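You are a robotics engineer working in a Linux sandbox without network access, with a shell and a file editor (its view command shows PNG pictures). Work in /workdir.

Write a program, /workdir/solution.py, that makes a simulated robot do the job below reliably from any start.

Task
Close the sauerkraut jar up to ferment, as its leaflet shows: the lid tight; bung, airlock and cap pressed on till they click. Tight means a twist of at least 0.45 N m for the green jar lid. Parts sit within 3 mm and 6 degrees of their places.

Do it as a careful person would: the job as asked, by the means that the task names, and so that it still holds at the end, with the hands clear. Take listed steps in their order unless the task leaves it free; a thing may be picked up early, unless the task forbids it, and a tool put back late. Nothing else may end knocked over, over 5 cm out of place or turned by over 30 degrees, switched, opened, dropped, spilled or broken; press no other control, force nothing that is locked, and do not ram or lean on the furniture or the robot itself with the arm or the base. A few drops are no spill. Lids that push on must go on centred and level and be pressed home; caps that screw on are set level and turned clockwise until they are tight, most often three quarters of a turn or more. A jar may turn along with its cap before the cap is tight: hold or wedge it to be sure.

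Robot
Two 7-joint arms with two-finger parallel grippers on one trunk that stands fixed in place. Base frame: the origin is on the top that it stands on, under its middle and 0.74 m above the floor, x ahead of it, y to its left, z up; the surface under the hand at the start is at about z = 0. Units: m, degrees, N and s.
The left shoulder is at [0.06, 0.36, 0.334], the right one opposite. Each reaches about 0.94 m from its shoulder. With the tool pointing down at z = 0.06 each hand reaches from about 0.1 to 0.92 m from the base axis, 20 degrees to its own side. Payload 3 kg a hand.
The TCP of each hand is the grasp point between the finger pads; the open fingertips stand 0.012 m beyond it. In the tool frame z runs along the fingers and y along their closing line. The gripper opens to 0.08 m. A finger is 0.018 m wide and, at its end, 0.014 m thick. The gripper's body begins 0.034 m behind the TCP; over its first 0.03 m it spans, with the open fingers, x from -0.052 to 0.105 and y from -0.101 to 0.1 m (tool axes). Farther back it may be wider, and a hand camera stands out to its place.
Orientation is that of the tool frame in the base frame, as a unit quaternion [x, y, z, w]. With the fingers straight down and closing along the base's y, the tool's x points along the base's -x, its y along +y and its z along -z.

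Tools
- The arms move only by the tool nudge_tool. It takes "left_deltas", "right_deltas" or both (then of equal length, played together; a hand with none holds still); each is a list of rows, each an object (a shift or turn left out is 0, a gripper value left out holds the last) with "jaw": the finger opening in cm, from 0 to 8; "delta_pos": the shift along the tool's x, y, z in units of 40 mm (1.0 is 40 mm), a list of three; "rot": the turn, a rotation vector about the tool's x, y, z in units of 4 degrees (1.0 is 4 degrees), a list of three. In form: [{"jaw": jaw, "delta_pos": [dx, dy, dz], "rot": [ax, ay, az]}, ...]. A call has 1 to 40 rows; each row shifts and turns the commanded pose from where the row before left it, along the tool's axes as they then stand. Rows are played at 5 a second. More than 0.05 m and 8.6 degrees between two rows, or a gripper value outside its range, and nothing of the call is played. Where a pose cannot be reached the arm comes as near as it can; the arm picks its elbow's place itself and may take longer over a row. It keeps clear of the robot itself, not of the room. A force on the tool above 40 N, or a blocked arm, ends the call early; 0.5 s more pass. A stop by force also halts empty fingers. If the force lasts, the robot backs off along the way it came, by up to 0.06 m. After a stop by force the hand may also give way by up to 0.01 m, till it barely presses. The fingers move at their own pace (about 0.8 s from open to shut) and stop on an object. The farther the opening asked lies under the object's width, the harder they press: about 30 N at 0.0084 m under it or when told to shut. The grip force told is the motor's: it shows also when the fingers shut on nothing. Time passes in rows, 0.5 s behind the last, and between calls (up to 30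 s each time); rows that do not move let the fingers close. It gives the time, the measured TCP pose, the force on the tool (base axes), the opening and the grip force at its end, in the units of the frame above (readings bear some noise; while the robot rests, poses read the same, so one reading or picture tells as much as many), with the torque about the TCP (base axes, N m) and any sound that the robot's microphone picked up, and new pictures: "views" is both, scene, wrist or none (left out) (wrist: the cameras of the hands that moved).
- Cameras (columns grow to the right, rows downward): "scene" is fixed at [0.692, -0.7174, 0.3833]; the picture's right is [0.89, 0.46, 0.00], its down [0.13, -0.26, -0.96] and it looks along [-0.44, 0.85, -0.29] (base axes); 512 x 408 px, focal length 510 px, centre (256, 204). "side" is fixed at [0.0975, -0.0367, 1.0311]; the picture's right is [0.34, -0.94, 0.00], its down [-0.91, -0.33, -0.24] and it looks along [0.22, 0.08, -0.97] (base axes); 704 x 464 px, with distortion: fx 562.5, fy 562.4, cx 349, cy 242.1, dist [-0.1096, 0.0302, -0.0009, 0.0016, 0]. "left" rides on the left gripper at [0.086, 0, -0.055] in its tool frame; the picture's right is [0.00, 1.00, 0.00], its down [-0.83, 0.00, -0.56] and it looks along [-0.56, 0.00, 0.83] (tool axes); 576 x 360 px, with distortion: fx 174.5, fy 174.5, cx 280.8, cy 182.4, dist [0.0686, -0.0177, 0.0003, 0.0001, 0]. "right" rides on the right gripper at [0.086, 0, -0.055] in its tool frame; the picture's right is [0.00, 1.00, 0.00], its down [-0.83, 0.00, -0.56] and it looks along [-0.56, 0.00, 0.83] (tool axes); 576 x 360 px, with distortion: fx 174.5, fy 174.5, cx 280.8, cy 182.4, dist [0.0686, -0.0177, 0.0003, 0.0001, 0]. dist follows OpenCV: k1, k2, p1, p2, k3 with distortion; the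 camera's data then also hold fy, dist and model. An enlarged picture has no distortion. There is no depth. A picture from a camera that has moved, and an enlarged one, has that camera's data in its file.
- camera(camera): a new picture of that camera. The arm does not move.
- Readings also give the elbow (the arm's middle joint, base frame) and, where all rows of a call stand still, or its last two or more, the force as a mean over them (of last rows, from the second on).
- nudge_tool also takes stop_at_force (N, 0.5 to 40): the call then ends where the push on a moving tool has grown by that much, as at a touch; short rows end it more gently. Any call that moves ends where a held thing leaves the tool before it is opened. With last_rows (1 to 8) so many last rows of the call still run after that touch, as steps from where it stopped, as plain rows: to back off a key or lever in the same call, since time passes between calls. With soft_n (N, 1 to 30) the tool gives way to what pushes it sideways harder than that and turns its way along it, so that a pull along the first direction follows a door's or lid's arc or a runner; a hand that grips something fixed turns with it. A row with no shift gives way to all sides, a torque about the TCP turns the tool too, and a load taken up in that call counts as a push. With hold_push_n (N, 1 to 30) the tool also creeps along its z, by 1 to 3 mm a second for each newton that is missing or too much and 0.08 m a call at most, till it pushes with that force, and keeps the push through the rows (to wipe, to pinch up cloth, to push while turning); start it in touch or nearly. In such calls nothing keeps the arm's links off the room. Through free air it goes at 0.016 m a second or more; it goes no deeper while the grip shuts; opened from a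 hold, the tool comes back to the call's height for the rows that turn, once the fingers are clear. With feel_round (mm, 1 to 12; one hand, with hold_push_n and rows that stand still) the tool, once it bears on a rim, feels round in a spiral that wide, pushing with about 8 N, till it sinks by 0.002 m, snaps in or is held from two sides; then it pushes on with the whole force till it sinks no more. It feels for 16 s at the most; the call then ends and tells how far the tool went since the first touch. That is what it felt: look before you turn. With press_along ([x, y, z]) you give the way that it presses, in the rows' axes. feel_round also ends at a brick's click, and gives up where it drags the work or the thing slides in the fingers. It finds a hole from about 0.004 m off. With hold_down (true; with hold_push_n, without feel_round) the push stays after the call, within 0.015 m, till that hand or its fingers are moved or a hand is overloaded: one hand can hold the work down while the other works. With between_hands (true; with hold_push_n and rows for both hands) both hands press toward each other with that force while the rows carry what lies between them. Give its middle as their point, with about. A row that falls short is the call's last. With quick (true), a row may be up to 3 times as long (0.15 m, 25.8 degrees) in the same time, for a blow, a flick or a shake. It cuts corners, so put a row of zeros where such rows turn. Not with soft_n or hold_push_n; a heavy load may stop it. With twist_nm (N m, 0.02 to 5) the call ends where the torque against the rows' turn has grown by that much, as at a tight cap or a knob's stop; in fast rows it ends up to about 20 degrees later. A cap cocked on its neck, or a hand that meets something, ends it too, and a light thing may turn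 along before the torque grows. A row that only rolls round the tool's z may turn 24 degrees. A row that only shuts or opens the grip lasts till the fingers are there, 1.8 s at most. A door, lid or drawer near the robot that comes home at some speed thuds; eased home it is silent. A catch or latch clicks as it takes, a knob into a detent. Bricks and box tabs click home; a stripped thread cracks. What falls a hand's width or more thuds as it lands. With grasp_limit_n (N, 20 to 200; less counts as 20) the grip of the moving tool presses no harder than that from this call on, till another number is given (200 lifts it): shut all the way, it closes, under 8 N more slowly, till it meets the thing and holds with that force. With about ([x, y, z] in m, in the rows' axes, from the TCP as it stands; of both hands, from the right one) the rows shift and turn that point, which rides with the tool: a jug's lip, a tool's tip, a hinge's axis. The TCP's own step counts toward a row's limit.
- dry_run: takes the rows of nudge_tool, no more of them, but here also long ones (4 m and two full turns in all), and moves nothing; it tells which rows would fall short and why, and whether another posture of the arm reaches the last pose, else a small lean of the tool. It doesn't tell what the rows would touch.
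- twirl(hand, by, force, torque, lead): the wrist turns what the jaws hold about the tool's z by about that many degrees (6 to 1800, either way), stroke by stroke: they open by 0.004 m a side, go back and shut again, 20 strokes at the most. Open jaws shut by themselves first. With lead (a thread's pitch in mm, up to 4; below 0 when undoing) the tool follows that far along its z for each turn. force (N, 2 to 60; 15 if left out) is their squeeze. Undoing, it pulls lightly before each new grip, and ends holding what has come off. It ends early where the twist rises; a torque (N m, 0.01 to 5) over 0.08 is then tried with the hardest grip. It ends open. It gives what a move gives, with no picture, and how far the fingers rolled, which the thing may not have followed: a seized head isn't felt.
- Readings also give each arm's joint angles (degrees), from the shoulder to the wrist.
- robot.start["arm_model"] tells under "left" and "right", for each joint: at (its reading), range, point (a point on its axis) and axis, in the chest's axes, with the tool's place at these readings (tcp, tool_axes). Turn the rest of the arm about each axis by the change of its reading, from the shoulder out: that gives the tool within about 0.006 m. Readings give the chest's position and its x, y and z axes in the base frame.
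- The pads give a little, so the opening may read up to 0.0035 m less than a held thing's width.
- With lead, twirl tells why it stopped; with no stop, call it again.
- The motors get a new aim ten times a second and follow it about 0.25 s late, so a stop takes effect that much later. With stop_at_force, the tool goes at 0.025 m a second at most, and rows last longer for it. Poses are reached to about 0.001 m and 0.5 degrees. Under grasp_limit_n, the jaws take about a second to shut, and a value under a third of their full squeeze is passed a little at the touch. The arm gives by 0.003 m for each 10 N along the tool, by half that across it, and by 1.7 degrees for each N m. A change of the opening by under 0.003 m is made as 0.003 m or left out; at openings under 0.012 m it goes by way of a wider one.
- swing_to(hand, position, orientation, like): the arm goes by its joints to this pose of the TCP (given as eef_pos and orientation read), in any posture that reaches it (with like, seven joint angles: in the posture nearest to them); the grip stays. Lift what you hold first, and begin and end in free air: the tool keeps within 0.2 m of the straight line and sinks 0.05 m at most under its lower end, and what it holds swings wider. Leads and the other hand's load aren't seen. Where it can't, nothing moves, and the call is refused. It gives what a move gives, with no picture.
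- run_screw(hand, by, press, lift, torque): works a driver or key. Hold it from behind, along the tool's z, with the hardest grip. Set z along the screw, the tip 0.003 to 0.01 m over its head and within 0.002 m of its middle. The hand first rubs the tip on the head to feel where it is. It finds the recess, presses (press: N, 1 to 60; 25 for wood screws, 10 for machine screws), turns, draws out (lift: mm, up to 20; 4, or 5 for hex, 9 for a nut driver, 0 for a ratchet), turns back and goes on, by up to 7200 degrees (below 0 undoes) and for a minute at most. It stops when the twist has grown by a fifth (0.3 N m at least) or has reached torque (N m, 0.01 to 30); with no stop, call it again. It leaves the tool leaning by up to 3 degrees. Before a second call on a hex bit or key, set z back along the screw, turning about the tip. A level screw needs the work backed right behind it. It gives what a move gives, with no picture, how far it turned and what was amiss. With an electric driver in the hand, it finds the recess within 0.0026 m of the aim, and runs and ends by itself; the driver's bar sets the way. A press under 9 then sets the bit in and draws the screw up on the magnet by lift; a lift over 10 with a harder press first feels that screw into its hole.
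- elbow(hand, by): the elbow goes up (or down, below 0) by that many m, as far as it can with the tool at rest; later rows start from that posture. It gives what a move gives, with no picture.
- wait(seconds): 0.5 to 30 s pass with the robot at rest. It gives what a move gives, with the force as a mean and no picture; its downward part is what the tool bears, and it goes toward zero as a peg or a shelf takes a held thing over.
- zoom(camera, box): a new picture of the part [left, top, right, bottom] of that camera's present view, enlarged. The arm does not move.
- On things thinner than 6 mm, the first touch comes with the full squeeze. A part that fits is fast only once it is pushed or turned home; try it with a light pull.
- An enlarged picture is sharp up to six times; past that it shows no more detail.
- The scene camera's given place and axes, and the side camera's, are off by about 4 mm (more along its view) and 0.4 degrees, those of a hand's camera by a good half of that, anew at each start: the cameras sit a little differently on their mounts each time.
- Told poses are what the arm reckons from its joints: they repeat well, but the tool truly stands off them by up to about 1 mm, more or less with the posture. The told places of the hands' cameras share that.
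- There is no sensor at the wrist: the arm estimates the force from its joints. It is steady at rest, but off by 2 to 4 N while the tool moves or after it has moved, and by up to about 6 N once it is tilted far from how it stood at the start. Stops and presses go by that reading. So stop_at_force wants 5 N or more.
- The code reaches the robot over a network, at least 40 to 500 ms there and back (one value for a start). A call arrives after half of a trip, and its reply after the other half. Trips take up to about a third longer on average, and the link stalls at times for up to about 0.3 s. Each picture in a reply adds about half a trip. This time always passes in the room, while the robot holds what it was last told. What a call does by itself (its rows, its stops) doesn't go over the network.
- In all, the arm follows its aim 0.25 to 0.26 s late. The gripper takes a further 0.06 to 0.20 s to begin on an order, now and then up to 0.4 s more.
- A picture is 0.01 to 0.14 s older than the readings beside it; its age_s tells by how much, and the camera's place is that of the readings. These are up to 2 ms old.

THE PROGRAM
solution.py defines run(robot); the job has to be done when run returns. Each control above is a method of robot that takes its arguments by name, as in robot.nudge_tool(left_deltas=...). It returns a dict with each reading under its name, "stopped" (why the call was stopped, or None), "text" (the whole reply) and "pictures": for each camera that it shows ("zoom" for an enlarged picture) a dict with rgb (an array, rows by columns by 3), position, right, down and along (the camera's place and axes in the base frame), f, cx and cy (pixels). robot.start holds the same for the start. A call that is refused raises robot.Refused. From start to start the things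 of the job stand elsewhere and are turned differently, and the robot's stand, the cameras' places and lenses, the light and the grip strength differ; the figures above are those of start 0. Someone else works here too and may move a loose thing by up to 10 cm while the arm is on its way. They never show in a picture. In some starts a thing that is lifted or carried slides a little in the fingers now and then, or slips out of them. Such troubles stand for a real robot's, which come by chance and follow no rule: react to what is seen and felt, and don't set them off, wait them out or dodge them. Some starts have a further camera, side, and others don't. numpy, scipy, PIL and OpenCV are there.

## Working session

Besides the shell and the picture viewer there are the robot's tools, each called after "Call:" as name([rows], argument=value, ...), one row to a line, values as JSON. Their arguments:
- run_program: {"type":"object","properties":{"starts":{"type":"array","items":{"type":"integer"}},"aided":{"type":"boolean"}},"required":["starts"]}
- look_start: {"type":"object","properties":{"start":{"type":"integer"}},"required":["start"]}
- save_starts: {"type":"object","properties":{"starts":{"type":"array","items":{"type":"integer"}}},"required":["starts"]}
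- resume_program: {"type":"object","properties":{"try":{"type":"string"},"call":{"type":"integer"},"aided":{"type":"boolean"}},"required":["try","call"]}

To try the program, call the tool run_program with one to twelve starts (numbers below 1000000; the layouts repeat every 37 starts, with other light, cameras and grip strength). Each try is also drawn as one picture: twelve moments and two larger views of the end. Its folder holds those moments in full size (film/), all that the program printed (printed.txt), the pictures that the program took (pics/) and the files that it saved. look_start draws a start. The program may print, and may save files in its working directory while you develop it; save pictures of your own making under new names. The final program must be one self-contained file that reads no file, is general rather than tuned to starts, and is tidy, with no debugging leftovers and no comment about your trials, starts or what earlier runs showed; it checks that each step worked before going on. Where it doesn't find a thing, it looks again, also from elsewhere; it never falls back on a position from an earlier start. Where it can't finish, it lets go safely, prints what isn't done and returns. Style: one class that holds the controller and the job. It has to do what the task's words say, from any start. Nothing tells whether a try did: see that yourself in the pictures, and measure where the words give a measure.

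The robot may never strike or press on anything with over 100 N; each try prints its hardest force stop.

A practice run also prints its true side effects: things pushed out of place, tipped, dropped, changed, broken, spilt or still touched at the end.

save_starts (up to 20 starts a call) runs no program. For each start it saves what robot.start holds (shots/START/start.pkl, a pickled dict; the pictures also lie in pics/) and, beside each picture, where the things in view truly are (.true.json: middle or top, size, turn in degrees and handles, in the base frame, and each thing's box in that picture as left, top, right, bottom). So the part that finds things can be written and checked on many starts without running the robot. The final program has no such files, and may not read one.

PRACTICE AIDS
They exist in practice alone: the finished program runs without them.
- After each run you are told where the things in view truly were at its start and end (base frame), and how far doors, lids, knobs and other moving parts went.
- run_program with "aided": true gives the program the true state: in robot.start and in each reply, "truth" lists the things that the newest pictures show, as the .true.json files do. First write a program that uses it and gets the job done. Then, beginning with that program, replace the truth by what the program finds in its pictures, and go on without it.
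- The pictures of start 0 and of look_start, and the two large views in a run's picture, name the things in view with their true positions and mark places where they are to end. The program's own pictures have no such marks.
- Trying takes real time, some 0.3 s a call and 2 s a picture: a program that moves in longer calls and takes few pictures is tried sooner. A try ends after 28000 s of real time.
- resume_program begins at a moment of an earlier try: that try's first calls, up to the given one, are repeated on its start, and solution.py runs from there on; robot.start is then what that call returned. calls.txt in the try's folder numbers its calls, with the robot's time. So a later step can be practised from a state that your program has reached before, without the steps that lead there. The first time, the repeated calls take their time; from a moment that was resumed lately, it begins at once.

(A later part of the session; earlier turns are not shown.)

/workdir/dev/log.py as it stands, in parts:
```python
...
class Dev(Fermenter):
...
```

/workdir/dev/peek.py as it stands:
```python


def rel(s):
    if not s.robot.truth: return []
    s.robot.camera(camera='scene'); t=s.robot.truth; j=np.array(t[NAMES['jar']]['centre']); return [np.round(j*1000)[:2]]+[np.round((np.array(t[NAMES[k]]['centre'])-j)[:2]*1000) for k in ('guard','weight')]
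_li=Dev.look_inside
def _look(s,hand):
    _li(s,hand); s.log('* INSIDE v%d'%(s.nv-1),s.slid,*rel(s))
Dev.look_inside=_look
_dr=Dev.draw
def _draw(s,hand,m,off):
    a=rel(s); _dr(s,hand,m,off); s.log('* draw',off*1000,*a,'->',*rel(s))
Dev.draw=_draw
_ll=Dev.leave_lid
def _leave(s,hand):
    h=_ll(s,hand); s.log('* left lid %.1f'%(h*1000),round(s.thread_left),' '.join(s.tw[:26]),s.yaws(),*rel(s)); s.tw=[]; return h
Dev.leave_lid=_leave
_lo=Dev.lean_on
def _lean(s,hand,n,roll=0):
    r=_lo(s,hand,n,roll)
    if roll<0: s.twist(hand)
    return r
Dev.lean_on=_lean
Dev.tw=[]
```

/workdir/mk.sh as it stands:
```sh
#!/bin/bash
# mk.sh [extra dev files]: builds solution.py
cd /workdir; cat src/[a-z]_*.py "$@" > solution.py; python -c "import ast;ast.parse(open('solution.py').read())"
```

Call:
resume_program(try="161_start195", call=337, aided=true)

```text
start 195: the program ran to its end; ended at 774 s after 223 calls; force stops 0; side effects: none; picture: runs/162_start195/film.png
truly, at the start (base frame, m): sauerkraut jar middle [0.302, -0.108, 0.059], turned 122.0 degrees; cabbage guard middle [0.274, 0.188, 0.027], turned -91.0 degrees; stoneware weight middle [0.296, 0.304, 0.015], turned 160.0 degrees; jar seal middle [0.462, 0.195, 0.015], turned 179.0 degrees; airlock bell middle [0.43, -0.249, 0.027], turned -164.0 degrees; green jar lid middle [0.335, 0.061, 0.028], turned -117.0 degrees; rubber bung middle [0.348, -0.221, 0.022], turned -123.0 degrees; airlock body middle [0.373, -0.368, 0.026], turned -130.0 degrees; airlock cap middle [0.297, -0.313, 0.016], turned 88.0 degrees; fermenting jar leaflet middle [0.59, -0.167, 0.133], turned -93.0 degrees; airlock board middle [0.355, -0.29, 0.017], turned -90.0 degrees
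truly, at the end (base frame, m): sauerkraut jar middle [0.301, -0.108, 0.059], turned 110.0 degrees; cabbage guard middle [0.301, -0.108, 0.097], turned 108.0 degrees; stoneware weight middle [0.301, -0.108, 0.098], turned -60.0 degrees; jar seal middle [0.302, -0.109, 0.117], turned 106.0 degrees; airlock bell middle [0.43, -0.249, 0.027], turned -164.0 degrees; green jar lid middle [0.301, -0.108, 0.131], turned -96.0 degrees; rubber bung middle [0.348, -0.221, 0.022], turned -123.0 degrees; airlock body middle [0.373, -0.368, 0.026], turned -130.0 degrees; airlock cap middle [0.297, -0.313, 0.016], turned 88.0 degrees; airlock board middle [0.355, -0.29, 0.017], turned -90.0 degrees; jar parts board middle [0.337, 0.125, 0.005], turned -91.0 degrees; fermenting jar leaflet middle [0.59, -0.167, 0.133], turned -93.0 degrees
```

```bash
cd /workdir; ls -d runs/16[2-9]*; grep '\* \|stopp\|force' runs/162_start195/log.txt | cut -c1-330
```

```text
runs/162_start195
[342 491] * INSIDE v1 False [ 301. -108.] [0. 0.] [0. 0.]
[348 503] * bear on lid 2 jar 107 rel 56
[357 515] * borne 1.2 [-1.6  3.4 28.2]
[422 594] * off seat lid True [0.1 3.4 0.2]
[424 594] * left lid 3.4 314 -44/28/2 -57/27/2 -86/29/0 -74/28/0 -26/28/0 -24/28/0 -10/30/1 -22/30/1 -21/30/1 -13/30/1 -15/31/1 -28/30/0 -25/30/1 -19/30/1 -31/28/0 -25/30/2 -18/27/2 -22/29/2 -9/30/2 -13/28/2 -16/28/3 -24/29/4 -16/28/2 -13/27/4 -20/30/1 -20/29/1 jar 109 rel 108 [ 301. -108.] [0. 0.] [0. 0.]
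[432 611] * bear on lid 314 jar 109 rel 108
[441 624] * borne 1.3 [ 0.1  3.8 29. ]
[492 686] * off seat lid True [0.5 6.4 0.2]
[494 686] * left lid 6.4 540 -19/29/3 -7/31/3 -25/28/1 -14/29/1 -2/29/3 -19/28/1 -5/32/3 -10/30/1 -17/32/3 -10/28/1 -17/31/1 -14/29/0 -19/31/2 -19/29/0 -26/32/1 -17/29/1 -13/31/3 -17/30/1 -18/32/2 -17/33/1 -8/29/2 -31/31/2 -18/29/2 -19/32/3 -15/29/1 -8/32/3 jar 110 rel 157 [ 301. -108.] [0. 0.] [0. 0.]
[502 703] * bear on lid 540 jar 110 rel 157
[508 712] * borne 1.7 [ 0.  -0.8 16.1]
[557 771] * off seat lid True [0.5 6.3 0.2]
[559 771] * left lid 6.3 540 -2/13/0 -18/14/1 -25/15/1 -15/15/1 -24/15/0 -24/14/0 -15/15/0 -22/16/1 -11/18/0 -18/15/2 -27/16/1 -21/17/2 -22/16/0 -25/18/3 -11/14/1 -25/17/3 -21/17/0 -15/17/2 -22/15/0 -16/17/3 -12/15/0 -23/18/2 -13/15/1 -18/17/0 -20/15/2 -22/17/1 jar 110 rel 206 [ 301. -108.] [0. 0.] [0. 0.]
```

```bash
cd /workdir; cat > dev/force.py <<'E'


_li2=Dev.look_inside
def _look2(s,hand):
    _li2(s,hand)
    if not hasattr(s,'forced'): s.forced=s.slid=True
Dev.look_inside=_look2
E
./mk.sh dev/log.py dev/peek.py dev/force.py
```

```text
(no output)
```

Call:
run_program(starts=[5,143,144,145,146,147,148,149,150,151], aided=true)

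```text
start 5: the program ran to its end; ended at 1775 s after 1022 calls; force stops 0; side effects: none; picture: runs/163_start5/film.png
truly, at the start (base frame, m): sauerkraut jar middle [0.341, 0.025, 0.059], turned -91.0 degrees; cabbage guard middle [0.258, 0.362, 0.027], turned 163.0 degrees; stoneware weight middle [0.242, 0.204, 0.024], turned 170.0 degrees; jar seal middle [0.418, 0.346, 0.015], turned -23.0 degrees; airlock bell middle [0.422, -0.288, 0.01], turned -3.0 degrees; green jar lid middle [0.405, 0.168, 0.028], turned -96.0 degrees; rubber bung middle [0.442, -0.097, 0.013], turned 112.0 degrees; airlock body middle [0.277, -0.09, 0.018], turned 101.0 degrees; airlock cap middle [0.269, -0.237, 0.014], turned 132.0 degrees; airlock board middle [0.355, -0.19, 0.017], turned -90.0 degrees; fermenting jar leaflet middle [0.623, -0.027, 0.133], turned -89.0 degrees; jar parts board middle [0.352, 0.234, 0.005], turned -96.0 degrees
truly, at the end (base frame, m): sauerkraut jar middle [0.34, 0.025, 0.059], turned -95.0 degrees; cabbage guard middle [0.339, 0.024, 0.097], turned 159.0 degrees; stoneware weight middle [0.339, 0.024, 0.098], turned -148.0 degrees; jar seal middle [0.339, 0.025, 0.117], turned -61.0 degrees; airlock bell middle [0.34, 0.025, 0.182], turned -177.0 degrees; green jar lid middle [0.34, 0.025, 0.123], turned -44.0 degrees; rubber bung middle [0.34, 0.025, 0.141], turned 97.0 degrees; airlock body middle [0.34, 0.025, 0.172], turned 120.0 degrees; airlock cap middle [0.34, 0.025, 0.207], turned 94.0 degrees
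['the guard and the weight have slid under the lid', 'the fingers did not close on the bung', 'the body has slipped out of the fingers']

start 143: the program ran to its end; ended at 1234 s after 997 calls; force stops 0; side effects: none; picture: runs/163_start143/film.png
truly, at the start (base frame, m): sauerkraut jar middle [0.322, 0.072, 0.059], turned -179.0 degrees; cabbage guard middle [0.255, 0.323, 0.027], turned -121.0 degrees; stoneware weight middle [0.27, 0.221, 0.024], turned -90.0 degrees; jar seal middle [0.409, 0.388, 0.015], turned 151.0 degrees; airlock bell middle [0.317, -0.078, 0.027], turned 8.0 degrees; green jar lid middle [0.395, 0.222, 0.028], turned -90.0 degrees; rubber bung middle [0.429, -0.144, 0.013], turned 23.0 degrees; airlock body middle [0.287, -0.203, 0.027], turned 15.0 degrees; airlock cap middle [0.224, -0.207, 0.016], turned -77.0 degrees; fermenting jar leaflet middle [0.583, 0.005, 0.133], turned -89.0 degrees; airlock board middle [0.294, -0.15, 0.017], turned -98.0 degrees; jar parts board middle [0.335, 0.283, 0.005], turned -90.0 degrees
truly, at the end (base frame, m): sauerkraut jar middle [0.326, 0.071, 0.059], turned 48.0 degrees; cabbage guard middle [0.326, 0.072, 0.097], turned 79.0 degrees; stoneware weight middle [0.326, 0.071, 0.098], turned -26.0 degrees; jar seal middle [0.326, 0.071, 0.117], turned -64.0 degrees; airlock bell middle [0.326, 0.071, 0.182], turned -11.0 degrees; green jar lid middle [0.326, 0.071, 0.123], turned -96.0 degrees; rubber bung middle [0.326, 0.071, 0.141], turned 56.0 degrees; airlock body middle [0.326, 0.071, 0.172], turned -42.0 degrees; airlock cap middle [0.326, 0.071, 0.207], turned -155.0 degrees
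['the guard and the weight have slid under the lid', 'the lid has slipped out of the fingers', 'the cap has slipped out of the fingers']

start 144: the program ran to its end; ended at 1089 s after 934 calls; force stops 0; side effects: none; picture: runs/163_start144/film.png
truly, at the start (base frame, m): sauerkraut jar middle [0.261, 0.05, 0.059], turned 64.0 degrees; cabbage guard middle [0.231, 0.396, 0.027], turned -13.0 degrees; stoneware weight middle [0.216, 0.295, 0.024], turned -93.0 degrees; jar seal middle [0.412, 0.413, 0.015], turned 156.0 degrees; airlock bell middle [0.215, -0.138, 0.018], turned -110.0 degrees; green jar lid middle [0.394, 0.253, 0.028], turned -90.0 degrees; rubber bung middle [0.316, -0.143, 0.022], turned 173.0 degrees; airlock body middle [0.397, -0.215, 0.026], turned -31.0 degrees; airlock cap middle [0.376, -0.066, 0.012], turned -69.0 degrees; fermenting jar leaflet middle [0.584, 0.102, 0.133], turned -90.0 degrees; jar parts board middle [0.334, 0.313, 0.005], turned -90.0 degrees; airlock board middle [0.314, -0.163, 0.017], turned -84.0 degrees
truly, at the end (base frame, m): sauerkraut jar middle [0.262, 0.05, 0.059], turned 59.0 degrees; cabbage guard middle [0.263, 0.05, 0.097], turned -73.0 degrees; stoneware weight middle [0.262, 0.05, 0.098], turned -78.0 degrees; jar seal middle [0.263, 0.05, 0.117], turned 58.0 degrees; airlock bell middle [0.261, 0.05, 0.182], turned 29.0 degrees; green jar lid middle [0.262, 0.05, 0.123], turned -45.0 degrees; rubber bung middle [0.262, 0.05, 0.141], turned -160.0 degrees; airlock body middle [0.262, 0.05, 0.172], turned -21.0 degrees; airlock cap middle [0.262, 0.05, 0.207], turned -66.0 degrees
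['the guard and the weight have slid under the lid']

start 145: the program ran to its end; ended at 1331 s after 963 calls; force stops 1, the hardest at 40 N; side effects: none; picture: runs/163_start145/film.png
truly, at the start (base frame, m): sauerkraut jar middle [0.34, 0.157, 0.059], turned 24.0 degrees; cabbage guard middle [0.191, 0.465, 0.025], turned 104.0 degrees; stoneware weight middle [0.223, 0.332, 0.024], turned -126.0 degrees; jar seal middle [0.405, 0.527, 0.011], turned -178.0 degrees; airlock bell middle [0.288, -0.05, 0.027], turned -16.0 degrees; green jar lid middle [0.363, 0.343, 0.028], turned -10.0 degrees; rubber bung middle [0.334, 0.026, 0.022], turned 49.0 degrees; airlock body middle [0.358, -0.052, 0.026], turned 18.0 degrees; airlock cap middle [0.317, -0.13, 0.013], turned -6.0 degrees; fermenting jar leaflet middle [0.576, 0.107, 0.133], turned -90.0 degrees; jar parts board middle [0.318, 0.377, 0.005], turned -94.0 degrees
truly, at the end (base frame, m): sauerkraut jar middle [0.341, 0.155, 0.059], turned 20.0 degrees; cabbage guard middle [0.34, 0.154, 0.097], turned 33.0 degrees; stoneware weight middle [0.341, 0.154, 0.098], turned 148.0 degrees; jar seal middle [0.341, 0.155, 0.117], turned 110.0 degrees; airlock bell middle [0.341, 0.155, 0.182], turned 42.0 degrees; green jar lid middle [0.341, 0.155, 0.123], turned 111.0 degrees; rubber bung middle [0.341, 0.155, 0.141], turned 57.0 degrees; airlock body middle [0.341, 0.155, 0.172], turned -67.0 degrees; airlock cap middle [0.341, 0.155, 0.207], turned 5.0 degrees
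['the fingers did not close on the weight', 'the guard and the weight have slid under the lid']

start 146: the program ran to its end; ended at 1131 s after 919 calls; force stops 0; side effects: none; picture: runs/163_start146/film.png
truly, at the start (base frame, m): sauerkraut jar middle [0.39, -0.03, 0.059], turned -88.0 degrees; cabbage guard middle [0.274, 0.363, 0.027], turned 16.0 degrees; stoneware weight middle [0.238, 0.203, 0.024], turned 122.0 degrees; jar seal middle [0.469, 0.322, 0.013], turned 138.0 degrees; airlock bell middle [0.378, -0.256, 0.027], turned -96.0 degrees; green jar lid middle [0.397, 0.171, 0.028], turned -95.0 degrees; rubber bung middle [0.268, -0.126, 0.013], turned -20.0 degrees; airlock body middle [0.341, -0.181, 0.027], turned 174.0 degrees; airlock cap middle [0.283, -0.233, 0.012], turned -175.0 degrees; fermenting jar leaflet middle [0.631, -0.012, 0.133], turned -89.0 degrees; jar parts board middle [0.343, 0.236, 0.005], turned -95.0 degrees; airlock board middle [0.381, -0.205, 0.017], turned -102.0 degrees
truly, at the end (base frame, m): sauerkraut jar middle [0.389, -0.03, 0.059], turned -92.0 degrees; cabbage guard middle [0.389, -0.031, 0.097], turned 19.0 degrees; stoneware weight middle [0.389, -0.031, 0.098], turned 179.0 degrees; jar seal middle [0.39, -0.03, 0.117], turned 88.0 degrees; airlock bell middle [0.389, -0.031, 0.182], turned -67.0 degrees; green jar lid middle [0.389, -0.03, 0.123], turned 57.0 degrees; rubber bung middle [0.389, -0.03, 0.141], turned -2.0 degrees; airlock body middle [0.389, -0.03, 0.172], turned -67.0 degrees; airlock cap middle [0.389, -0.03, 0.207], turned 171.0 degrees
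['the guard and the weight have slid under the lid']

start 147: the program ran to its end; ended at 1095 s after 931 calls; force stops 0; side effects: none; picture: runs/163_start147/film.png
truly, at the start (base frame, m): sauerkraut jar middle [0.421, 0.048, 0.059], turned -3.0 degrees; cabbage guard middle [0.253, 0.397, 0.027], turned -84.0 degrees; stoneware weight middle [0.228, 0.249, 0.021], turned 94.0 degrees; jar seal middle [0.514, 0.388, 0.011], turned -36.0 degrees; airlock bell middle [0.352, -0.157, 0.027], turned 151.0 degrees; green jar lid middle [0.349, 0.23, 0.028], turned 95.0 degrees; rubber bung middle [0.287, -0.046, 0.013], turned 59.0 degrees; airlock body middle [0.559, -0.228, 0.018], turned -9.0 degrees; airlock cap middle [0.291, -0.22, 0.016], turned -164.0 degrees; fermenting jar leaflet middle [0.618, 0.066, 0.133], turned -87.0 degrees; jar parts board middle [0.366, 0.286, 0.005], turned -92.0 degrees
truly, at the end (base frame, m): sauerkraut jar middle [0.418, 0.045, 0.059], turned -8.0 degrees; cabbage guard middle [0.417, 0.045, 0.097], turned -97.0 degrees; stoneware weight middle [0.418, 0.046, 0.098], turned 20.0 degrees; jar seal middle [0.418, 0.045, 0.117], turned -77.0 degrees; airlock bell middle [0.417, 0.046, 0.182], turned 168.0 degrees; green jar lid middle [0.418, 0.045, 0.123], turned -107.0 degrees; rubber bung middle [0.418, 0.045, 0.141], turned 49.0 degrees; airlock body middle [0.418, 0.045, 0.172], turned 121.0 degrees; airlock cap middle [0.418, 0.045, 0.207], turned -41.0 degrees
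['the guard and the weight have slid under the lid']

start 148: the program ran to its end; ended at 1155 s after 929 calls; force stops 0; side effects: none; picture: runs/163_start148/film.png
truly, at the start (base frame, m): sauerkraut jar middle [0.292, 0.011, 0.059], turned -55.0 degrees; cabbage guard middle [0.318, 0.4, 0.023], turned 99.0 degrees; stoneware weight middle [0.263, 0.258, 0.024], turned 61.0 degrees; jar seal middle [0.472, 0.357, 0.012], turned -106.0 degrees; airlock bell middle [0.319, -0.08, 0.01], turned 173.0 degrees; green jar lid middle [0.401, 0.204, 0.028], turned -136.0 degrees; rubber bung middle [0.376, -0.142, 0.022], turned 60.0 degrees; airlock body middle [0.384, -0.282, 0.024], turned -30.0 degrees; airlock cap middle [0.292, -0.272, 0.014], turned -176.0 degrees; fermenting jar leaflet middle [0.617, -0.019, 0.133], turned -97.0 degrees; airlock board middle [0.355, -0.19, 0.017], turned -90.0 degrees; jar parts board middle [0.346, 0.247, 0.005], turned -95.0 degrees
truly, at the end (base frame, m): sauerkraut jar middle [0.292, 0.011, 0.059], turned -57.0 degrees; cabbage guard middle [0.292, 0.012, 0.097], turned 119.0 degrees; stoneware weight middle [0.293, 0.012, 0.098], turned 107.0 degrees; jar seal middle [0.291, 0.012, 0.117], turned 145.0 degrees; airlock bell middle [0.292, 0.012, 0.182], turned -113.0 degrees; green jar lid middle [0.292, 0.011, 0.123], turned -51.0 degrees; rubber bung middle [0.292, 0.011, 0.141], turned 75.0 degrees; airlock body middle [0.292, 0.011, 0.172], turned -53.0 degrees; airlock cap middle [0.292, 0.011, 0.207], turned 116.0 degrees
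['the guard and the weight have slid under the lid']

start 149: the program ran to its end; ended at 1858 s after 1416 calls; force stops 0; side effects: none; picture: runs/163_start149/film.png
truly, at the start (base frame, m): sauerkraut jar middle [0.284, 0.055, 0.059], turned 57.0 degrees; cabbage guard middle [0.196, 0.396, 0.027], turned 123.0 degrees; stoneware weight middle [0.227, 0.227, 0.024], turned -106.0 degrees; jar seal middle [0.318, 0.462, 0.011], turned -14.0 degrees; airlock bell middle [0.264, -0.099, 0.027], turned -46.0 degrees; green jar lid middle [0.369, 0.242, 0.028], turned -88.0 degrees; rubber bung middle [0.394, -0.231, 0.013], turned 81.0 degrees; airlock body middle [0.361, -0.117, 0.027], turned -62.0 degrees; airlock cap middle [0.221, -0.205, 0.013], turned 57.0 degrees; fermenting jar leaflet middle [0.566, 0.097, 0.133], turned -93.0 degrees; airlock board middle [0.305, -0.14, 0.017], turned -90.0 degrees; jar parts board middle [0.307, 0.3, 0.005], turned -88.0 degrees
truly, at the end (base frame, m): 
Not done: cap; the cap does not go down to its seat.
['the guard and the weight have slid under the lid', 'the lid has slipped out of the fingers', 'the cap does not go down to its seat', 'the cap does not go down to its seat', 'the cap does not sit right', 'the left arm has no free way', 'the right arm has no free way', 'the cap does not go down to its seat', 'the cap does not go down to its seat', 'the cap does not go down to its seat', 'the cap does not go down to its seat', 'the cap does not go down to its seat', 'the cap does not go down to its seat', 'the cap does not go down to its seat']

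start 150: the program ran to its end; ended at 1070 s after 905 calls; force stops 0; side effects: none; picture: runs/163_start150/film.png
truly, at the start (base frame, m): sauerkraut jar middle [0.249, 0.063, 0.059], turned 72.0 degrees; cabbage guard middle [0.239, 0.399, 0.027], turned 2.0 degrees; stoneware weight middle [0.224, 0.225, 0.024], turned -111.0 degrees; jar seal middle [0.433, 0.446, 0.011], turned 152.0 degrees; airlock bell middle [0.294, -0.155, 0.027], turned 8.0 degrees; green jar lid middle [0.352, 0.305, 0.028], turned 97.0 degrees; rubber bung middle [0.399, -0.061, 0.013], turned 127.0 degrees; airlock body middle [0.26, -0.01, 0.018], turned 85.0 degrees; airlock cap middle [0.239, -0.221, 0.016], turned -138.0 degrees; fermenting jar leaflet middle [0.58, 0.029, 0.133], turned -92.0 degrees
truly, at the end (base frame, m): sauerkraut jar middle [0.249, 0.062, 0.059], turned 71.0 degrees; cabbage guard middle [0.25, 0.062, 0.097], turned -64.0 degrees; stoneware weight middle [0.249, 0.062, 0.098], turned -69.0 degrees; jar seal middle [0.25, 0.063, 0.117], turned 118.0 degrees; airlock bell middle [0.249, 0.062, 0.182], turned 7.0 degrees; green jar lid middle [0.249, 0.062, 0.123], turned -112.0 degrees; rubber bung middle [0.249, 0.062, 0.141], turned 178.0 degrees; airlock body middle [0.249, 0.062, 0.172], turned -134.0 degrees; airlock cap middle [0.25, 0.062, 0.207], turned -167.0 degrees
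['the guard and the weight have slid under the lid', 'the jar is not where it was']

start 151: the program ran to its end; ended at 1069 s after 934 calls; force stops 0; side effects: none; picture: runs/163_start151/film.png
truly, at the start (base frame, m): sauerkraut jar middle [0.411, -0.015, 0.059], turned 161.0 degrees; cabbage guard middle [0.384, 0.36, 0.025], turned 83.0 degrees; stoneware weight middle [0.234, 0.184, 0.022], turned 102.0 degrees; jar seal middle [0.515, 0.379, 0.011], turned -23.0 degrees; airlock bell middle [0.316, -0.283, 0.018], turned -165.0 degrees; green jar lid middle [0.438, 0.176, 0.028], turned -4.0 degrees; rubber bung middle [0.292, -0.215, 0.022], turned 138.0 degrees; airlock body middle [0.292, -0.086, 0.021], turned 132.0 degrees; airlock cap middle [0.401, -0.129, 0.016], turned 103.0 degrees; fermenting jar leaflet middle [0.622, -0.087, 0.133], turned -95.0 degrees; airlock board middle [0.355, -0.19, 0.017], turned -90.0 degrees; jar parts board middle [0.368, 0.225, 0.005], turned -90.0 degrees
truly, at the end (base frame, m): sauerkraut jar middle [0.413, -0.014, 0.059], turned 161.0 degrees; cabbage guard middle [0.413, -0.013, 0.097], turned 11.0 degrees; stoneware weight middle [0.413, -0.014, 0.098], turned 165.0 degrees; jar seal middle [0.413, -0.014, 0.117], turned -124.0 degrees; airlock bell middle [0.412, -0.014, 0.182], turned 31.0 degrees; green jar lid middle [0.413, -0.014, 0.123], turned -172.0 degrees; rubber bung middle [0.413, -0.014, 0.141], turned -57.0 degrees; airlock body middle [0.413, -0.014, 0.172], turned 155.0 degrees; airlock cap middle [0.413, -0.014, 0.207], turned 80.0 degrees
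['the guard and the weight have slid under the lid']
```

```bash
cd /workdir; cp solution_clean7.py solution.py; for n in 149; do ./lg 163_start$n 230 | sed -n '/=== add bung/,$p' | head -120; done
```

```text
[772 965] === add bung
[776 971] v86 inspect bung OK sup 0.88 fill 0.72 at [ 392.8 -231.6   13.6] tilt 0.2 err [-1.2 -0.6  0.6] 0 1.1s
[776 971] take bung right tcp [ 0.  0. 25.] tilt 0 open 0.0378 [ 86.5   0.7 -64.9 163.6   1.8  16.3 -92. ]
[779 979] v87 take bung OK sup 0.87 fill 0.71 at [ 393.1 -231.8   13.6] tilt 0.1 err [-0.9 -0.8  0.6] 0 0.1s
[783 988]   shut 0.0164 18.0
[784 991] held 0.0164 18.0
[787 994] v88 check_load bung OK sup 0.82 fill 0.78 at [283.2  53.3 184.5] tilt 0.1 err [-0.8 -0.7  0.5] 0 0.4s
[787 994]   in hand moved [-0.2  0.6  0.7] [-0.   0.1  0. ]
[788 994] v89 check_host lid OK sup 0.85 fill 0.73 at [284.4  53.9 124. ] tilt 0.1 err [-0.6 -0.1  1. ] 0 0.1s
[791 1000]     right {'stop_at_force': 6} stopped in row 5  F F [-0.4 -0.5  1. ] T [0.22, -0.08, 0.11] at [285.4  54.2 167.3]
[791 1000] * let go [ 0.4 12.   0.2]
[797 1006] v90 check_host lid OK sup 0.82 fill 0.60 at [284.5  54.1 123.9] tilt 0.1 err [-0.5  0.1  0.9] 0 0.1s
[798 1006] v91 seen_on_seat bung OK sup 0.86 fill 0.80 at [284.2  54.3 152.9] tilt 0.1 err [-0.8 -0.7  0.9] 0 0.2s
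[798 1006] * off seat bung True [ 0.4 10.9  0. ]
[808 1021]     right {}  ['heard: snap'] F [ 1.   1.  19.6] T [0.02, 0.1, -0.02] at [284.2  52.8 166.4]
[808 1021] * press [ 1.   1.  19.6] -0.0
[815 1029] now guard [ 1  1 97] t0 weight [ 1  1 98] t0 bung [  0   0 142] t1
[815 1029] === add body
[818 1032] v92 inspect body OK sup 0.82 fill 0.83 at [ 360.1 -116.5   27. ] tilt 90.0 err [-0.9  0.5 -0. ] 90 0.7s
[821 1037] v93 check_host bung OK sup 0.86 fill 0.74 at [284.2  54.4 142.8] tilt 0.2 err [-0.8  0.4  0.8] 1 0.1s
[821 1037] take body right tcp [ 0.   0.  49.5] tilt -90 open 0.048 [ 60.4   2.4 -20.3 160.6   2.8  17.2  10. ]
[825 1041] v94 take body OK sup 0.86 fill 0.79 at [ 360.2 -116.3   27.4] tilt 89.9 err [-0.8  0.7  0.4] 90 0.1s
[829 1050]   shut 0.0344 18.7
[830 1051] held 0.0344 18.7
[834 1056] v95 check_load body OK sup 0.90 fill 0.74 at [284.4  55.  220.1] tilt 0.6 err [ 1.4  0.  -0.9] 1 0.3s
[834 1056]   in hand moved [-1.7  0.7  0.4] [ 0.  -0.4  0.4]
[837 1061]     right {'stop_at_force': 6} stopped in row 7  F F [2.7 0.7 1.8] T [0.39, -0.02, 0.17] at [284.1  53.6 202.8]
[840 1064] v96 check_load body OK sup 0.88 fill 0.75 at [284.3  54.7 221.5] tilt 0.1 err [ 1.3  0.7 -0.5] 1 0.3s
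[840 1064]   in hand moved [ 0.2  0.3 -0. ] [-0.  0.  0.]
[843 1070]     right {'stop_at_force': 6} stopped in row 8  F F [ 4.4  1.3 -0.1] T [0.5, -0.18, 0.19] at [284.4  53.  200.8]
[846 1073] v97 check_load body OK sup 0.90 fill 0.78 at [283.3  53.9 221.7] tilt 0.5 err [ 1.3 -0.1 -0.3] 0 0.3s
[846 1073]   in hand moved [-0.3 -0.3  0.2] [ 0. -0. -0.]
[849 1080]     right {'stop_at_force': 6} stopped in row 16  F F [ 2.1 -0.2  2.4] T [0.45, -0.08, 0.19] at [285.9  53.8 186.1]
[849 1080] * let go [ 1.9 -0.4  0.2]
[856 1090] v98 check_host lid OK sup 0.83 fill 0.55 at [284.2  54.5 124.1] tilt 0.1 err [-0.8  0.5  1.1] 0 0.1s
[857 1090] v99 seen_on_seat body OK sup 0.96 fill 0.78 at [284.1  54.9 173.4] tilt 0.4 err [-0.9 -0.1  0.4] 0 0.1s
[857 1090] * off seat body True [0.5 1.3 0.4]
[864 1100]     right {}  ['heard: snap'] F [-1.4 -2.1 26.1] T [0.21, 0.02, 0.08] at [283.7  54.4 220.9]
[864 1100] * press [-1.4 -2.1 26.1] -0.7
[871 1109] now guard [ 1  1 97] t0 weight [ 1  1 98] t0 body [  0   0 172] t0
[871 1109] === add bell
[875 1113] v100 inspect bell OK sup 0.98 fill 0.66 at [263.2 -98.6  27.1] tilt 0.2 err [-0.8  0.4  0.1] 0 0.4s
[875 1113] take bell right tcp [-0.   0.  39.5] tilt 0 open 0.033 [ 43.   -8.7  10.5 168.5   4.2  20.3 -26. ]
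[878 1118] v101 take bell OK sup 0.98 fill 0.66 at [262.9 -98.8  26.9] tilt 0.2 err [-1.1  0.2 -0.1] 0 0.1s
[882 1126]   shut 0.0202 19.2
[883 1128] held 0.0202 18.7
[887 1132] v102 check_load bell OK sup 0.98 fill 0.48 at [283.5  54.4 255.9] tilt 1.0 err [-1.5  0.4 -0.1] 1 0.2s
[887 1132]   in hand moved [-0.2  0.8  0. ] [ 0.8 -0.   0. ]
[888 1132] v103 check_host body OK sup 0.90 fill 0.68 at [284.2  54.5 171.8] tilt 0.1 err [-0.8  0.5 -0.2] 0 0.1s
[891 1139] * let go [ 0.8 19.8  0.1]
[897 1146] v104 check_host body OK sup 0.97 fill 0.29 at [284.1  54.5 172. ] tilt 0.1 err [-0.9  0.5  0. ] 0 0.1s
[898 1146] v105 seen_on_seat bell OK sup 0.80 fill -0.03 at [283.   54.3 181.9] tilt 2.4 err [-1.   0.3 -0.1] 0 0.1s
[898 1146] * off seat bell True [ 1.5 -0.1  2.2]
[898 1146] * centre bell [-1.   0.4 -0.1] true [-1.  0.] 0
[898 1146] now guard [ 1  1 97] t0 weight [ 1  1 98] t0 bell [ -1   0 182] t0
[898 1146] === add cap
[902 1153] v106 inspect cap OK sup 0.97 fill 0.73 at [ 221.2 -206.3   13.2] tilt 18.9 err [ 0.2 -1.3  0.2] 19 0.7s
[902 1153] take cap right tcp [-2.  -2.3 16. ] tilt 45 open 0.054000000000000006 [  56.3   -5.2   -7.2  167.5   -7.1   47.4 -164. ]
[905 1159] v107 take cap OK sup 0.98 fill 0.64 at [ 221.5 -205.8   13.4] tilt 19.1 err [ 0.5 -0.8  0.4] 19 0.1s
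[909 1167]   shut 0.0409 18.5
[910 1169] held 0.0409 18.8
[914 1175] v108 check_load cap OK sup 0.78 fill 0.72 at [290.4  54.  245.2] tilt 2.2 err [ 7.4 -1.  -0.8] 1 0.3s
[914 1175]   in hand moved [ 4.7  0.3 -4.7] [ 0.5 -2.4 -0.5]
[915 1175] v109 check_host body OK sup 0.78 fill 0.71 at [285.5  53.3 172.1] tilt 0.2 err [ 0.5 -0.7  0.1] 0 0.1s
[918 1181]     right {'stop_at_force': 6} stopped in row 6  F F [ 1.6 -0.4  2.7] T [0.3, -0.11, -0.07] at [282.3  54.4 224.4]
[921 1184] v110 check_load cap OK sup 0.62 fill 0.64 at [287.   53.4 244.4] tilt 0.9 err [ 9.  -1.6 -0.6] 2 0.3s
[921 1184]   in hand moved [ 1.3  0.5 -0.8] [ 0.9  0.2 -0.8]
[922 1184] v111 check_host body OK sup 0.83 fill 0.62 at [285.5  53.5 172.2] tilt 0.2 err [ 0.5 -0.5  0.2] 0 0.1s
[925 1189]     right {'stop_at_force': 6} stopped in row 6  F F [ 1.2 -0.6  1.9] T [0.42, 0.15, -0.1] at [280.8  55.8 224.7]
[928 1192] v112 check_load cap OK sup 0.75 fill 0.68 at [284.8  53.2 245. ] tilt 1.3 err [ 7.8 -1.8  0. ] 2 0.3s
[928 1192]   in hand moved [-0.5  0.3  0.4] [-0.5 -0.4  0.4]
[929 1192] v113 check_host body OK sup 0.83 fill 0.64 at [285.7  53.3 172.2] tilt 0.3 err [ 0.7 -1.7  0.2] 0 0.1s
[932 1198]     right {'stop_at_force': 6} stopped in row 6  F F [-0.1  0.5  1.3] T [0.33, -0.07, -0.1] at [282.9  55.6 224.2]
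[935 1201] v114 check_load cap OK sup 0.70 fill 0.67 at [286.2  53.  245.5] tilt 0.1 err [ 9.2 -2.  -0.5] 3 0.3s
[935 1201]   in hand moved [ 0.5  0.3 -0.7] [ 0.1  0.2 -0.1]
[936 1201] v115 check_host body OK sup 0.81 fill 0.63 at [285.6  53.3 172. ] tilt 0.4 err [ 0.6 -1.7 -0. ] 0 0.1s
[939 1207]     right {'stop_at_force': 6} stopped in row 6  F F [ 2.5  0.8 -0.6] T [0.38, 0.34, -0.04] at [280.1  57.2 224.2]
[942 1210] v116 check_load cap OK sup 0.59 fill 0.66 at [287.5  53.6 244.8] tilt 0.3 err [10.5 -3.4 -0.2] 3 0.3s
[942 1210]   in hand moved [ 1.7  0.2 -1.5] [ 0.3  0.2 -0.3]
[943 1210] v117 check_host body OK sup 0.82 fill 0.64 at [285.7  53.3 172.3] tilt 0.3 err [ 0.7 -1.7  0.3] 0 0.1s
[946 1216]     right {'stop_at_force': 6} stopped in row 6  F F [2.  0.3 2.2] T [0.31, 0.06, -0.11] at [277.   56.5 224.4]
[949 1219] v118 check_load cap OK sup 0.52 fill 0.63 at [285.6  53.2 244.8] tilt 0.4 err [10.6 -2.8 -0.2] 4 0.2s
[949 1219]   in hand moved [0.3 0.2 0.1] [ 0.1 -0.1 -0.1]
[950 1219] v119 check_host body OK sup 0.82 fill 0.63 at [285.7  53.4 172.1] tilt 0.4 err [ 0.7 -1.6  0.1] 0 0.1s
[953 1224]     right {'stop_at_force': 6} stopped in row 5  F F [ 2.6 -2.3  1.9] T [0.36, 0.14, -0.22] at [277.8  55.5 224.6]
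[954 1226] * TROUBLE Trouble('the cap does not go down to its seat') 
[954 1226] === add cap
[957 1229] v120 check_load cap OK sup 0.66 fill 0.57 at [286.3  53.1 244.5] tilt 1.0 err [11.3 -4.9 -0.5] 4 0.2s
[957 1229]   in hand moved [ 0.8 -0.3 -0.2] [-0.5  0.1  0.4]
[958 1229] v121 check_host body OK sup 0.81 fill 0.67 at [285.5  53.3 172. ] tilt 0.4 err [ 0.5 -1.7 -0. ] 0 0.1s
[961 1234]     right {'stop_at_force': 6} stopped in row 6  F F [ 1.3 -1.7  2. ] T [0.48, 0.05, -0.2] at [277.3  57.8 224.2]
[964 1238] v122 check_load cap OK sup 0.57 fill 0.62 at [286.5  53.1 245.1] tilt 1.4 err [12.5 -4.9 -0.9] 4 0.2s
[964 1238]   in hand moved [ 1.   0.3 -0.9] [ 1.3  0.3 -1.2]
[965 1238] v123 check_host body OK sup 0.81 fill 0.61 at [285.6  53.4 172.3] tilt 0.6 err [ 0.6 -1.6  0.3] 0 0.1s
[968 1243]     right {'stop_at_force': 6} stopped in row 7  F F [ 2.1 -1.6  1.1] T [0.5, 0.16, -0.16] at [276.9  59.  224.5]
[971 1246] v124 check_load cap OK sup 0.56 fill 0.64 at [285.3  54.  245.2] tilt 2.7 err [12.3 -5.  -0.8] 5 0.2s
[971 1246]   in hand moved [-0.3 -0.2  0. ] [-1.6 -0.1  1.5]
[972 1246] v125 check_host body OK sup 0.83 fill 0.66 at [285.7  53.4 172.1] tilt 0.6 err [-0.3 -1.6  0.1] 0 0.1s
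[975 1252]     right {'stop_at_force': 6} stopped in row 6  F F [ 2.  -0.5  1.1] T [0.43, 0.18, -0.13] at [277.9  57.8 224.2]
[978 1255] v126 check_load cap OK sup 0.66 fill 0.59 at [286.   55.  244.9] tilt 0.5 err [12.  -5.  -1.1] 4 0.2s
[978 1255]   in hand moved [ 0.2  0.  -0. ] [ 0.1  0.  -0.1]
[979 1255] v127 check_host body OK sup 0.81 fill 0.66 at [285.6  53.3 172.2] tilt 0.6 err [-0.4 -1.7  0.2] 0 0.1s
[982 1261]     right {'stop_at_force': 6} stopped in row 6  F F [2.4 0.  2.3] T [0.35, 0.16, 0.05] at [276.9  59.3 224. ]
[985 1264] v128 check_load cap OK sup 0.67 fill 0.61 at [286.2  53.5 244.7] tilt 0.5 err [13.2 -5.5 -1.3] 4 0.3s
[985 1264]   in hand moved [ 0.7  0.1 -0.4] [ 0.5 -0.  -0.4]
[986 1264] v129 check_host body OK sup 0.82 fill 0.65 at [285.6  53.3 172. ] tilt 0.5 err [ 0.6 -1.7  0. ] 0 0.1s
[989 1270]     right {'stop_at_force': 6} stopped in row 7  F F [ 0.5 -0.7 -0.3] T [0.36, 0.14, -0.1] at [274.3  58.8 223.6]
[992 1273] v130 check_load cap OK sup 0.66 fill 0.36 at [291.6  52.  244.8] tilt 6.2 err [18.6 -7.  -2.2] 9 0.3s
[992 1273]   in hand moved [ 4.8  0.  -3.2] [-4.   0.5  3.7]
[993 1273] v131 check_host body OK sup 0.79 fill 0.65 at [285.7  53.2 172.1] tilt 0.7 err [-0.3 -1.8  0.1] 0 0.1s
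[996 1279]     right {'stop_at_force': 6} stopped in row 7  F F [ 0.9 -2.6  0.9] T [0.48, 0.07, -0.26] at [270.6  57.6 223.6]
[997 1281] * TROUBLE Trouble('the cap does not go down to its seat') 
[997 1281] === add cap
[1000 1284] v132 check_load cap OK sup 0.62 fill 0.17 at [285.4  51.7 245.2] tilt 0.7 err [14.4  9.7 -2.8] 10 0.3s
[1000 1284]   in hand moved [-1.1  0.4  0.8] [ 0.1  0.4 -0.1]
[1001 1284] v133 check_host body OK sup 0.83 fill 0.47 at [286.6  54.1 172. ] tilt 0.4 err [ 0.6 -0.9 -0. ] 0 0.1s
[1004 1289]     right {'stop_at_force': 6} stopped in row 6  F F [0.2 1.2 2.3] T [0.45, -0.09, -0.12] at [274.3  44.9 224. ]
[1007 1293] v134 check_load cap OK sup 0.62 fill 0.19 at [287.   54.3 245.3] tilt 1.5 err [15.  11.3 -2.7] 10 0.3s
[1007 1293]   in hand moved [ 0.1  0.  -0.5] [ 1.3 -0.1 -1.2]
[1008 1293] v135 check_host body OK sup 0.82 fill 0.42 at [286.3  54.  172.1] tilt 0.5 err [ 0.3 -1.   0.1] 0 0.1s
```

```bash
cd /workdir; ./lg 163_start143 200 | sed -n '/INSIDE/,/=== add bung/p' | head -90; grep -h 'INSIDE' runs/163_*/log.txt
```

```text
[319 372] * INSIDE v56 False [322.  71.] [0. 0.] [1. 1.]
[319 372] * TROUBLE Trouble('the guard and the weight have slid under the lid') 
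[319 372] === add lid
[325 381] * bear on lid 1 jar 179 rel 101
[334 391] * borne 1.7 [-0.3  2.1 28.7]
[396 452] v57 check_host jar OK sup 0.87 fill -0.80 at [323.1  71.3  60. ] tilt 0.3 err [1.1 0.3 1. ] 0 0.1s
[397 452] v58 seen_on_seat lid OK sup 0.90 fill 0.73 at [322.8  71.1 127.7] tilt 0.3 err [ 0.8  0.1 -0.3] 0 0.2s
[397 452] * off seat lid True [0.1 3.3 0.2]
[399 452] * left lid 3.3 305 -31/28/2 -54/28/2 -16/28/2 5/30/2 4/30/0 4/29/0 4/29/1 8/30/1 8/31/1 7/27/1 13/30/1 13/30/1 14/30/2 13/30/0 11/30/0 11/30/1 15/32/1 17/27/2 8/26/3 20/29/1 15/31/1 7/33/1 0
[407 467] * bear on lid 305 jar 180 rel 159
[416 477] * borne 1.8 [-1.4  0.7 29.9]
[464 525] v59 check_host jar OK sup 0.87 fill -0.83 at [323.   71.3  60.1] tilt 0.2 err [0.  0.3 1.1] 0 0.1s
[465 525] v60 seen_on_seat lid OK sup 0.93 fill 0.74 at [322.4  71.3 131.3] tilt 0.2 err [0.4 0.3 0.3] 0 0.2s
[465 525] * off seat lid True [0.6 6.7 0.1]
[467 525] * left lid 6.7 540 13/30/1 8/28/2 12/27/1 18/31/5 9/32/5 18/31/1 20/29/1 9/33/3 2/29/0 2/30/2 1/27/1 13/30/3 10/32/4 6/31/3 12/29/2 5/29/1 -2/31/3 -1/30/2 3/33/4 -2/33/3 1/29/2 1/29/2 7/30/1
[475 539] * bear on lid 540 jar -180 rel 215
[481 546] * borne 1.6 [-0.9 -0.2 15.9]
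[527 592] v61 check_host jar OK sup 0.90 fill -0.83 at [323.4  71.6  60.1] tilt 0.3 err [0.4 0.6 1.1] 0 0.1s
[528 592] v62 seen_on_seat lid OK sup 0.91 fill 0.70 at [323.   71.6 131.2] tilt 0.3 err [-0.   0.6  0.2] 0 0.1s
[528 592] * off seat lid True [0.5 6.6 0.1]
[530 592] * left lid 6.6 540 14/14/2 2/13/2 7/17/0 0/16/0 4/15/1 -2/17/2 4/15/2 6/15/2 7/15/4 -1/18/1 0/18/2 -7/15/1 2/15/0 -11/16/1 -4/17/3 1/15/1 2/18/3 6/15/1 3/15/2 9/18/1 4/16/0 0/16/2 -2/17/1 1/
[530 592] * LAY ANEW lid
[530 592] take lid left tcp [-0.  -0.  35.4] tilt 0 open 0.0592 [ 37.4 -16.9  10.8 155.5   4.4  41.4  70. ]
[533 625] v63 take lid OK sup 0.91 fill 0.68 at [322.8  71.5 131.3] tilt 0.3 err [-0.2  0.5  0.3] 0 0.1s
[537 633]   shut 0.0475 35.2
[538 635] * TROUBLE Trouble('the lid has slipped out of the fingers') 
[539 636] === add lid
[546 648] * bear on lid 540 jar -179 rel 270
[555 658] * borne -0.3 [-0.2  0.9 16.9]
[601 704] v64 check_host jar OK sup 0.84 fill -0.80 at [327.8  70.3  60.2] tilt 0.3 err [0.8 0.3 1.2] 0 0.1s
[602 704] v65 seen_on_seat lid OK sup 0.93 fill 0.71 at [327.7  70.1 131. ] tilt 0.2 err [0.7 0.1 0. ] 0 0.1s
[602 704] * off seat lid True [0.1 6.3 0.2]
[604 704] * left lid 6.3 540 -11/17/3 -41/12/3 -30/15/1 -36/15/1 -39/16/2 -31/16/1 -23/17/0 -32/13/1 -39/18/1 -32/11/1 -39/17/3 -47/17/0 -38/18/2 -41/15/2 -28/13/3 -37/15/2 -32/16/4 -25/15/1 -26/15/1 
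[604 704] * LAY ANEW lid
[604 704] take lid left tcp [ 0.  -0.  35.4] tilt 0 open 0.0592 [ 46.3 -15.9   1.1 154.8   0.3  41.3  34. ]
[607 738] v66 take lid OK sup 0.91 fill 0.67 at [327.4  69.9 131.2] tilt 0.1 err [ 0.4 -0.1  0.2] 0 0.1s
[611 746]   shut 0.0473 34.2
[612 746] !! MOVED weight [0.328, 0.07, 0.098] 0 -> [0.325, 0.073, 0.098] 0
[612 746] !! GUARD [-1.  2.]
[612 747] held 0.0473 34.7
[615 759]     left {'stop_at_force': 6} stopped in row 34  F F [ 1.4 -1.5 -0.8] T [0.11, 0.24, 0.13] at [ 460.  -320.4   35.3]
[615 759] * let go [ 412.5 -105.2    0.3]
[622 768] v67 check_host jar OK sup 0.70 fill -0.74 at [325.4  71.   59.1] tilt 0.1 err [-0.6  0.   0.1] 0 0.1s
[623 768] v68 seen_on_seat weight OK sup 0.95 fill 0.08 at [324.2  73.4  98.7] tilt 0.1 err [-0.8  0.4  0.7] 0 0.2s
[623 768] * off seat weight True [2.6 0.6 0.2]
[623 768] * centre weight [-1.3  2.3  0.6] true [-1.  2.] 0
[635 784] v69 check_host jar OK sup 0.74 fill -0.68 at [325.5  71.2  59.1] tilt 0.1 err [-0.5  0.2  0.1] 0 0.1s
[636 784] v70 seen_on_seat weight OK sup 0.91 fill 0.11 at [325.6  71.2  99. ] tilt 0.1 err [-0.4  0.2  1. ] 0 0.2s
[636 784] * off seat weight True [0.1 0.9 0.1]
[636 784] * centred weight [ 0.1 -0.1  0.9] true [0. 0.] 0
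[642 794] v71 inspect lid OK sup 0.94 fill 0.72 at [ 459.9 -319.4   18.7] tilt 0.3 err [-0.1  0.6 -0.3] 0 0.9s
[642 794] take lid right tcp [-0.   0.  35.4] tilt 0 open 0.0592 [  0.3   3.8   5.3 155.7  -1.4  20.7 -50. ]
[645 799] v72 take lid OK sup 0.91 fill 0.73 at [ 460.  -319.3   18.8] tilt 0.3 err [-0.   0.7 -0.2] 0 0.1s
[649 807]   shut 0.0473 34.5
[650 809] held 0.0473 34.5
[654 813] v73 check_load lid OK sup 0.92 fill 0.58 at [325.6  69.6 171.1] tilt 0.3 err [-0.4  0.6  0.1] 1 0.3s
[654 813]   in hand moved [ 0.4  0.3 -0.1] [ 0.2 -0.3  0. ]
[655 813] v74 check_host jar OK sup 0.81 fill -0.66 at [325.1  71.2  59.8] tilt 0.1 err [-0.9  0.2  0.8] 0 0.1s
[658 820] * let go [ 0.2 10.6  0.4]
[664 825] v75 check_host jar OK sup 0.85 fill -0.79 at [325.3  71.6  59.1] tilt 0.1 err [-0.7  0.6  0.1] 0 0.1s
[665 825] v76 seen_on_seat lid OK sup 0.88 fill 0.71 at [325.4  71.4 131.5] tilt 0.1 err [-0.6  0.4  0.5] 0 0.1s
[665 825] * off seat lid True [0.1 7.9 0.2]
[671 834] * bear on lid 540 jar 49 rel 315
[677 841] * borne 1.4 [-1.2 -2.2 12.9]
[696 861] * run down 233 22/13/2 19/13/2 24/13/3 8/13/1 21/13/2 17/15/1 6/16/1 -5/12/1 4/16/3 jar 49 rel 262
[705 869] v77 check_host jar OK sup 0.92 fill -0.84 at [325.7  72.5  59.9] tilt 0.2 err [-0.3  1.5  0.9] 0 0.1s
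[706 869] v78 seen_on_seat lid OK sup 0.88 fill 0.69 at [325.8  72.4 127. ] tilt 0.3 err [-0.2  1.4  0. ] 0 0.1s
[706 869] * off seat lid True [0.1 2.6 0.2]
[708 869] * left lid 2.6 233 22/13/2 19/13/2 24/13/3 8/13/1 21/13/2 17/15/1 6/16/1 -5/12/1 4/16/3 jar 49 rel 262 [326.  71.] [0. 1.] [0. 0.]
[716 884] * bear on lid 233 jar 49 rel 262
[722 891] * borne 1.5 [-1.4 -2.2 13.6]
[758 926] * run down 0 -1/14/4 jar 49 rel 135
[768 936] v79 check_host jar OK sup 0.94 fill -0.79 at [325.1  72.4  60.2] tilt 0.5 err [-0.9  1.4  1.2] 0 0.1s
[769 936] v80 seen_on_seat lid OK sup 0.90 fill 0.71 at [325.4  72.1 124.1] tilt 0.4 err [-0.6  1.1  0.1] 0 0.2s
[769 936] * off seat lid True [ 0.1 -0.6  0.3]
[771 936] * left lid -0.6 0 -1/14/4 jar 49 rel 135 [326.  71.] [0. 1.] [0. 0.]
[783 950] * TWIST idle 0.03 ['7', '-1', '6', '5', '7', '5', '-6', '0'] [ 64.7   8.6  -6.1 135.9   1.4  35.6 -84.2]
[784 950] * bear on lid 0 jar 49 rel 135
[793 960] * borne 1.4 [-2.8 -1.9 23.5]
[801 967] * TWIST True 7 25/25/0 1/24/1 16/24/0 44/24/0 71/24/1 72/24/1 83/26/2 z 139.3 jar 49 rel 144
[811 977] v81 check_host jar OK sup 0.71 fill -0.81 at [324.6  70.6  60. ] tilt 0.8 err [-1.4 -0.4  1. ] 0 0.1s
[812 977] v82 seen_on_seat lid OK sup 0.88 fill 0.70 at [325.5  70.9 123.7] tilt 0.3 err [-0.5 -0.1  0.7] 0 0.2s
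[812 977] * off seat lid True [ 0.4 -0.8  1.1]
[814 977] * left lid -0.8 0 25/25/0 1/24/1 16/24/0 44/24/0 71/24/1 72/24/1 83/26/2 jar 48 rel 144 [326.  71.] [0. 1.] [0. 0.]
[817 980] v83 check_host lid OK sup 0.94 fill 0.81 at [324.9  70.7 124.3] tilt 0.3 err [-1.1 -0.3  1.3] 0 0.1s
[819 980] * INSIDE v84 False [326.  71.] [0. 1.] [0. 0.]
[819 980] now guard [ 0  1 97] t0 weight [ 0  0 98] t0 lid [  0   0 123] t0
[819 980] === add bung
[319 372] * INSIDE v56 False [322.  71.] [0. 0.] [1. 1.]
[819 980] * INSIDE v84 False [326.  71.] [0. 1.] [0. 0.]
[352 405] * INSIDE v66 False [262.  50.] [0. 1.] [0. 0.]
[771 864] * INSIDE v89 False [262.  50.] [1. 0.] [0. 0.]
[369 506] * INSIDE v64 False [341. 155.] [-1. -1.] [-1.  0.]
[794 1060] * INSIDE v87 False [341. 155.] [-1. -1.] [ 0. -1.]
[322 377] * INSIDE v56 False [390. -30.] [ 0. -1.] [ 0. -1.]
[760 896] * INSIDE v81 False [389. -30.] [ 0. -1.] [ 0. -1.]
[340 392] * INSIDE v60 False [420.  47.] [0. 0.] [0. 0.]
[770 878] * INSIDE v83 False [418.  45.] [-1.  0.] [0. 1.]
[333 383] * INSIDE v58 False [292.  11.] [0. 0.] [0. 0.]
[753 871] * INSIDE v81 False [292.  11.] [0. 1.] [1. 1.]
[342 428] * INSIDE v60 False [285.  55.] [0. 0.] [1. 1.]
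[772 965] * INSIDE v85 False [285.  54.] [1. 1.] [1. 1.]
[318 363] * INSIDE v58 False [249.  63.] [0. 0.] [0. 0.]
[742 848] * INSIDE v84 False [249.  62.] [1. 0.] [0. 0.]
[328 357] * INSIDE v58 False [411. -15.] [1. 2.] [2. 2.]
[768 848] * INSIDE v83 False [413. -14.] [0. 1.] [0. 0.]
[363 566] * INSIDE v59 False [340.  25.] [0. 0.] [0. 0.]
[776 1225] * INSIDE v82 False [340.  25.] [-1. -1.] [-1. -1.]
```

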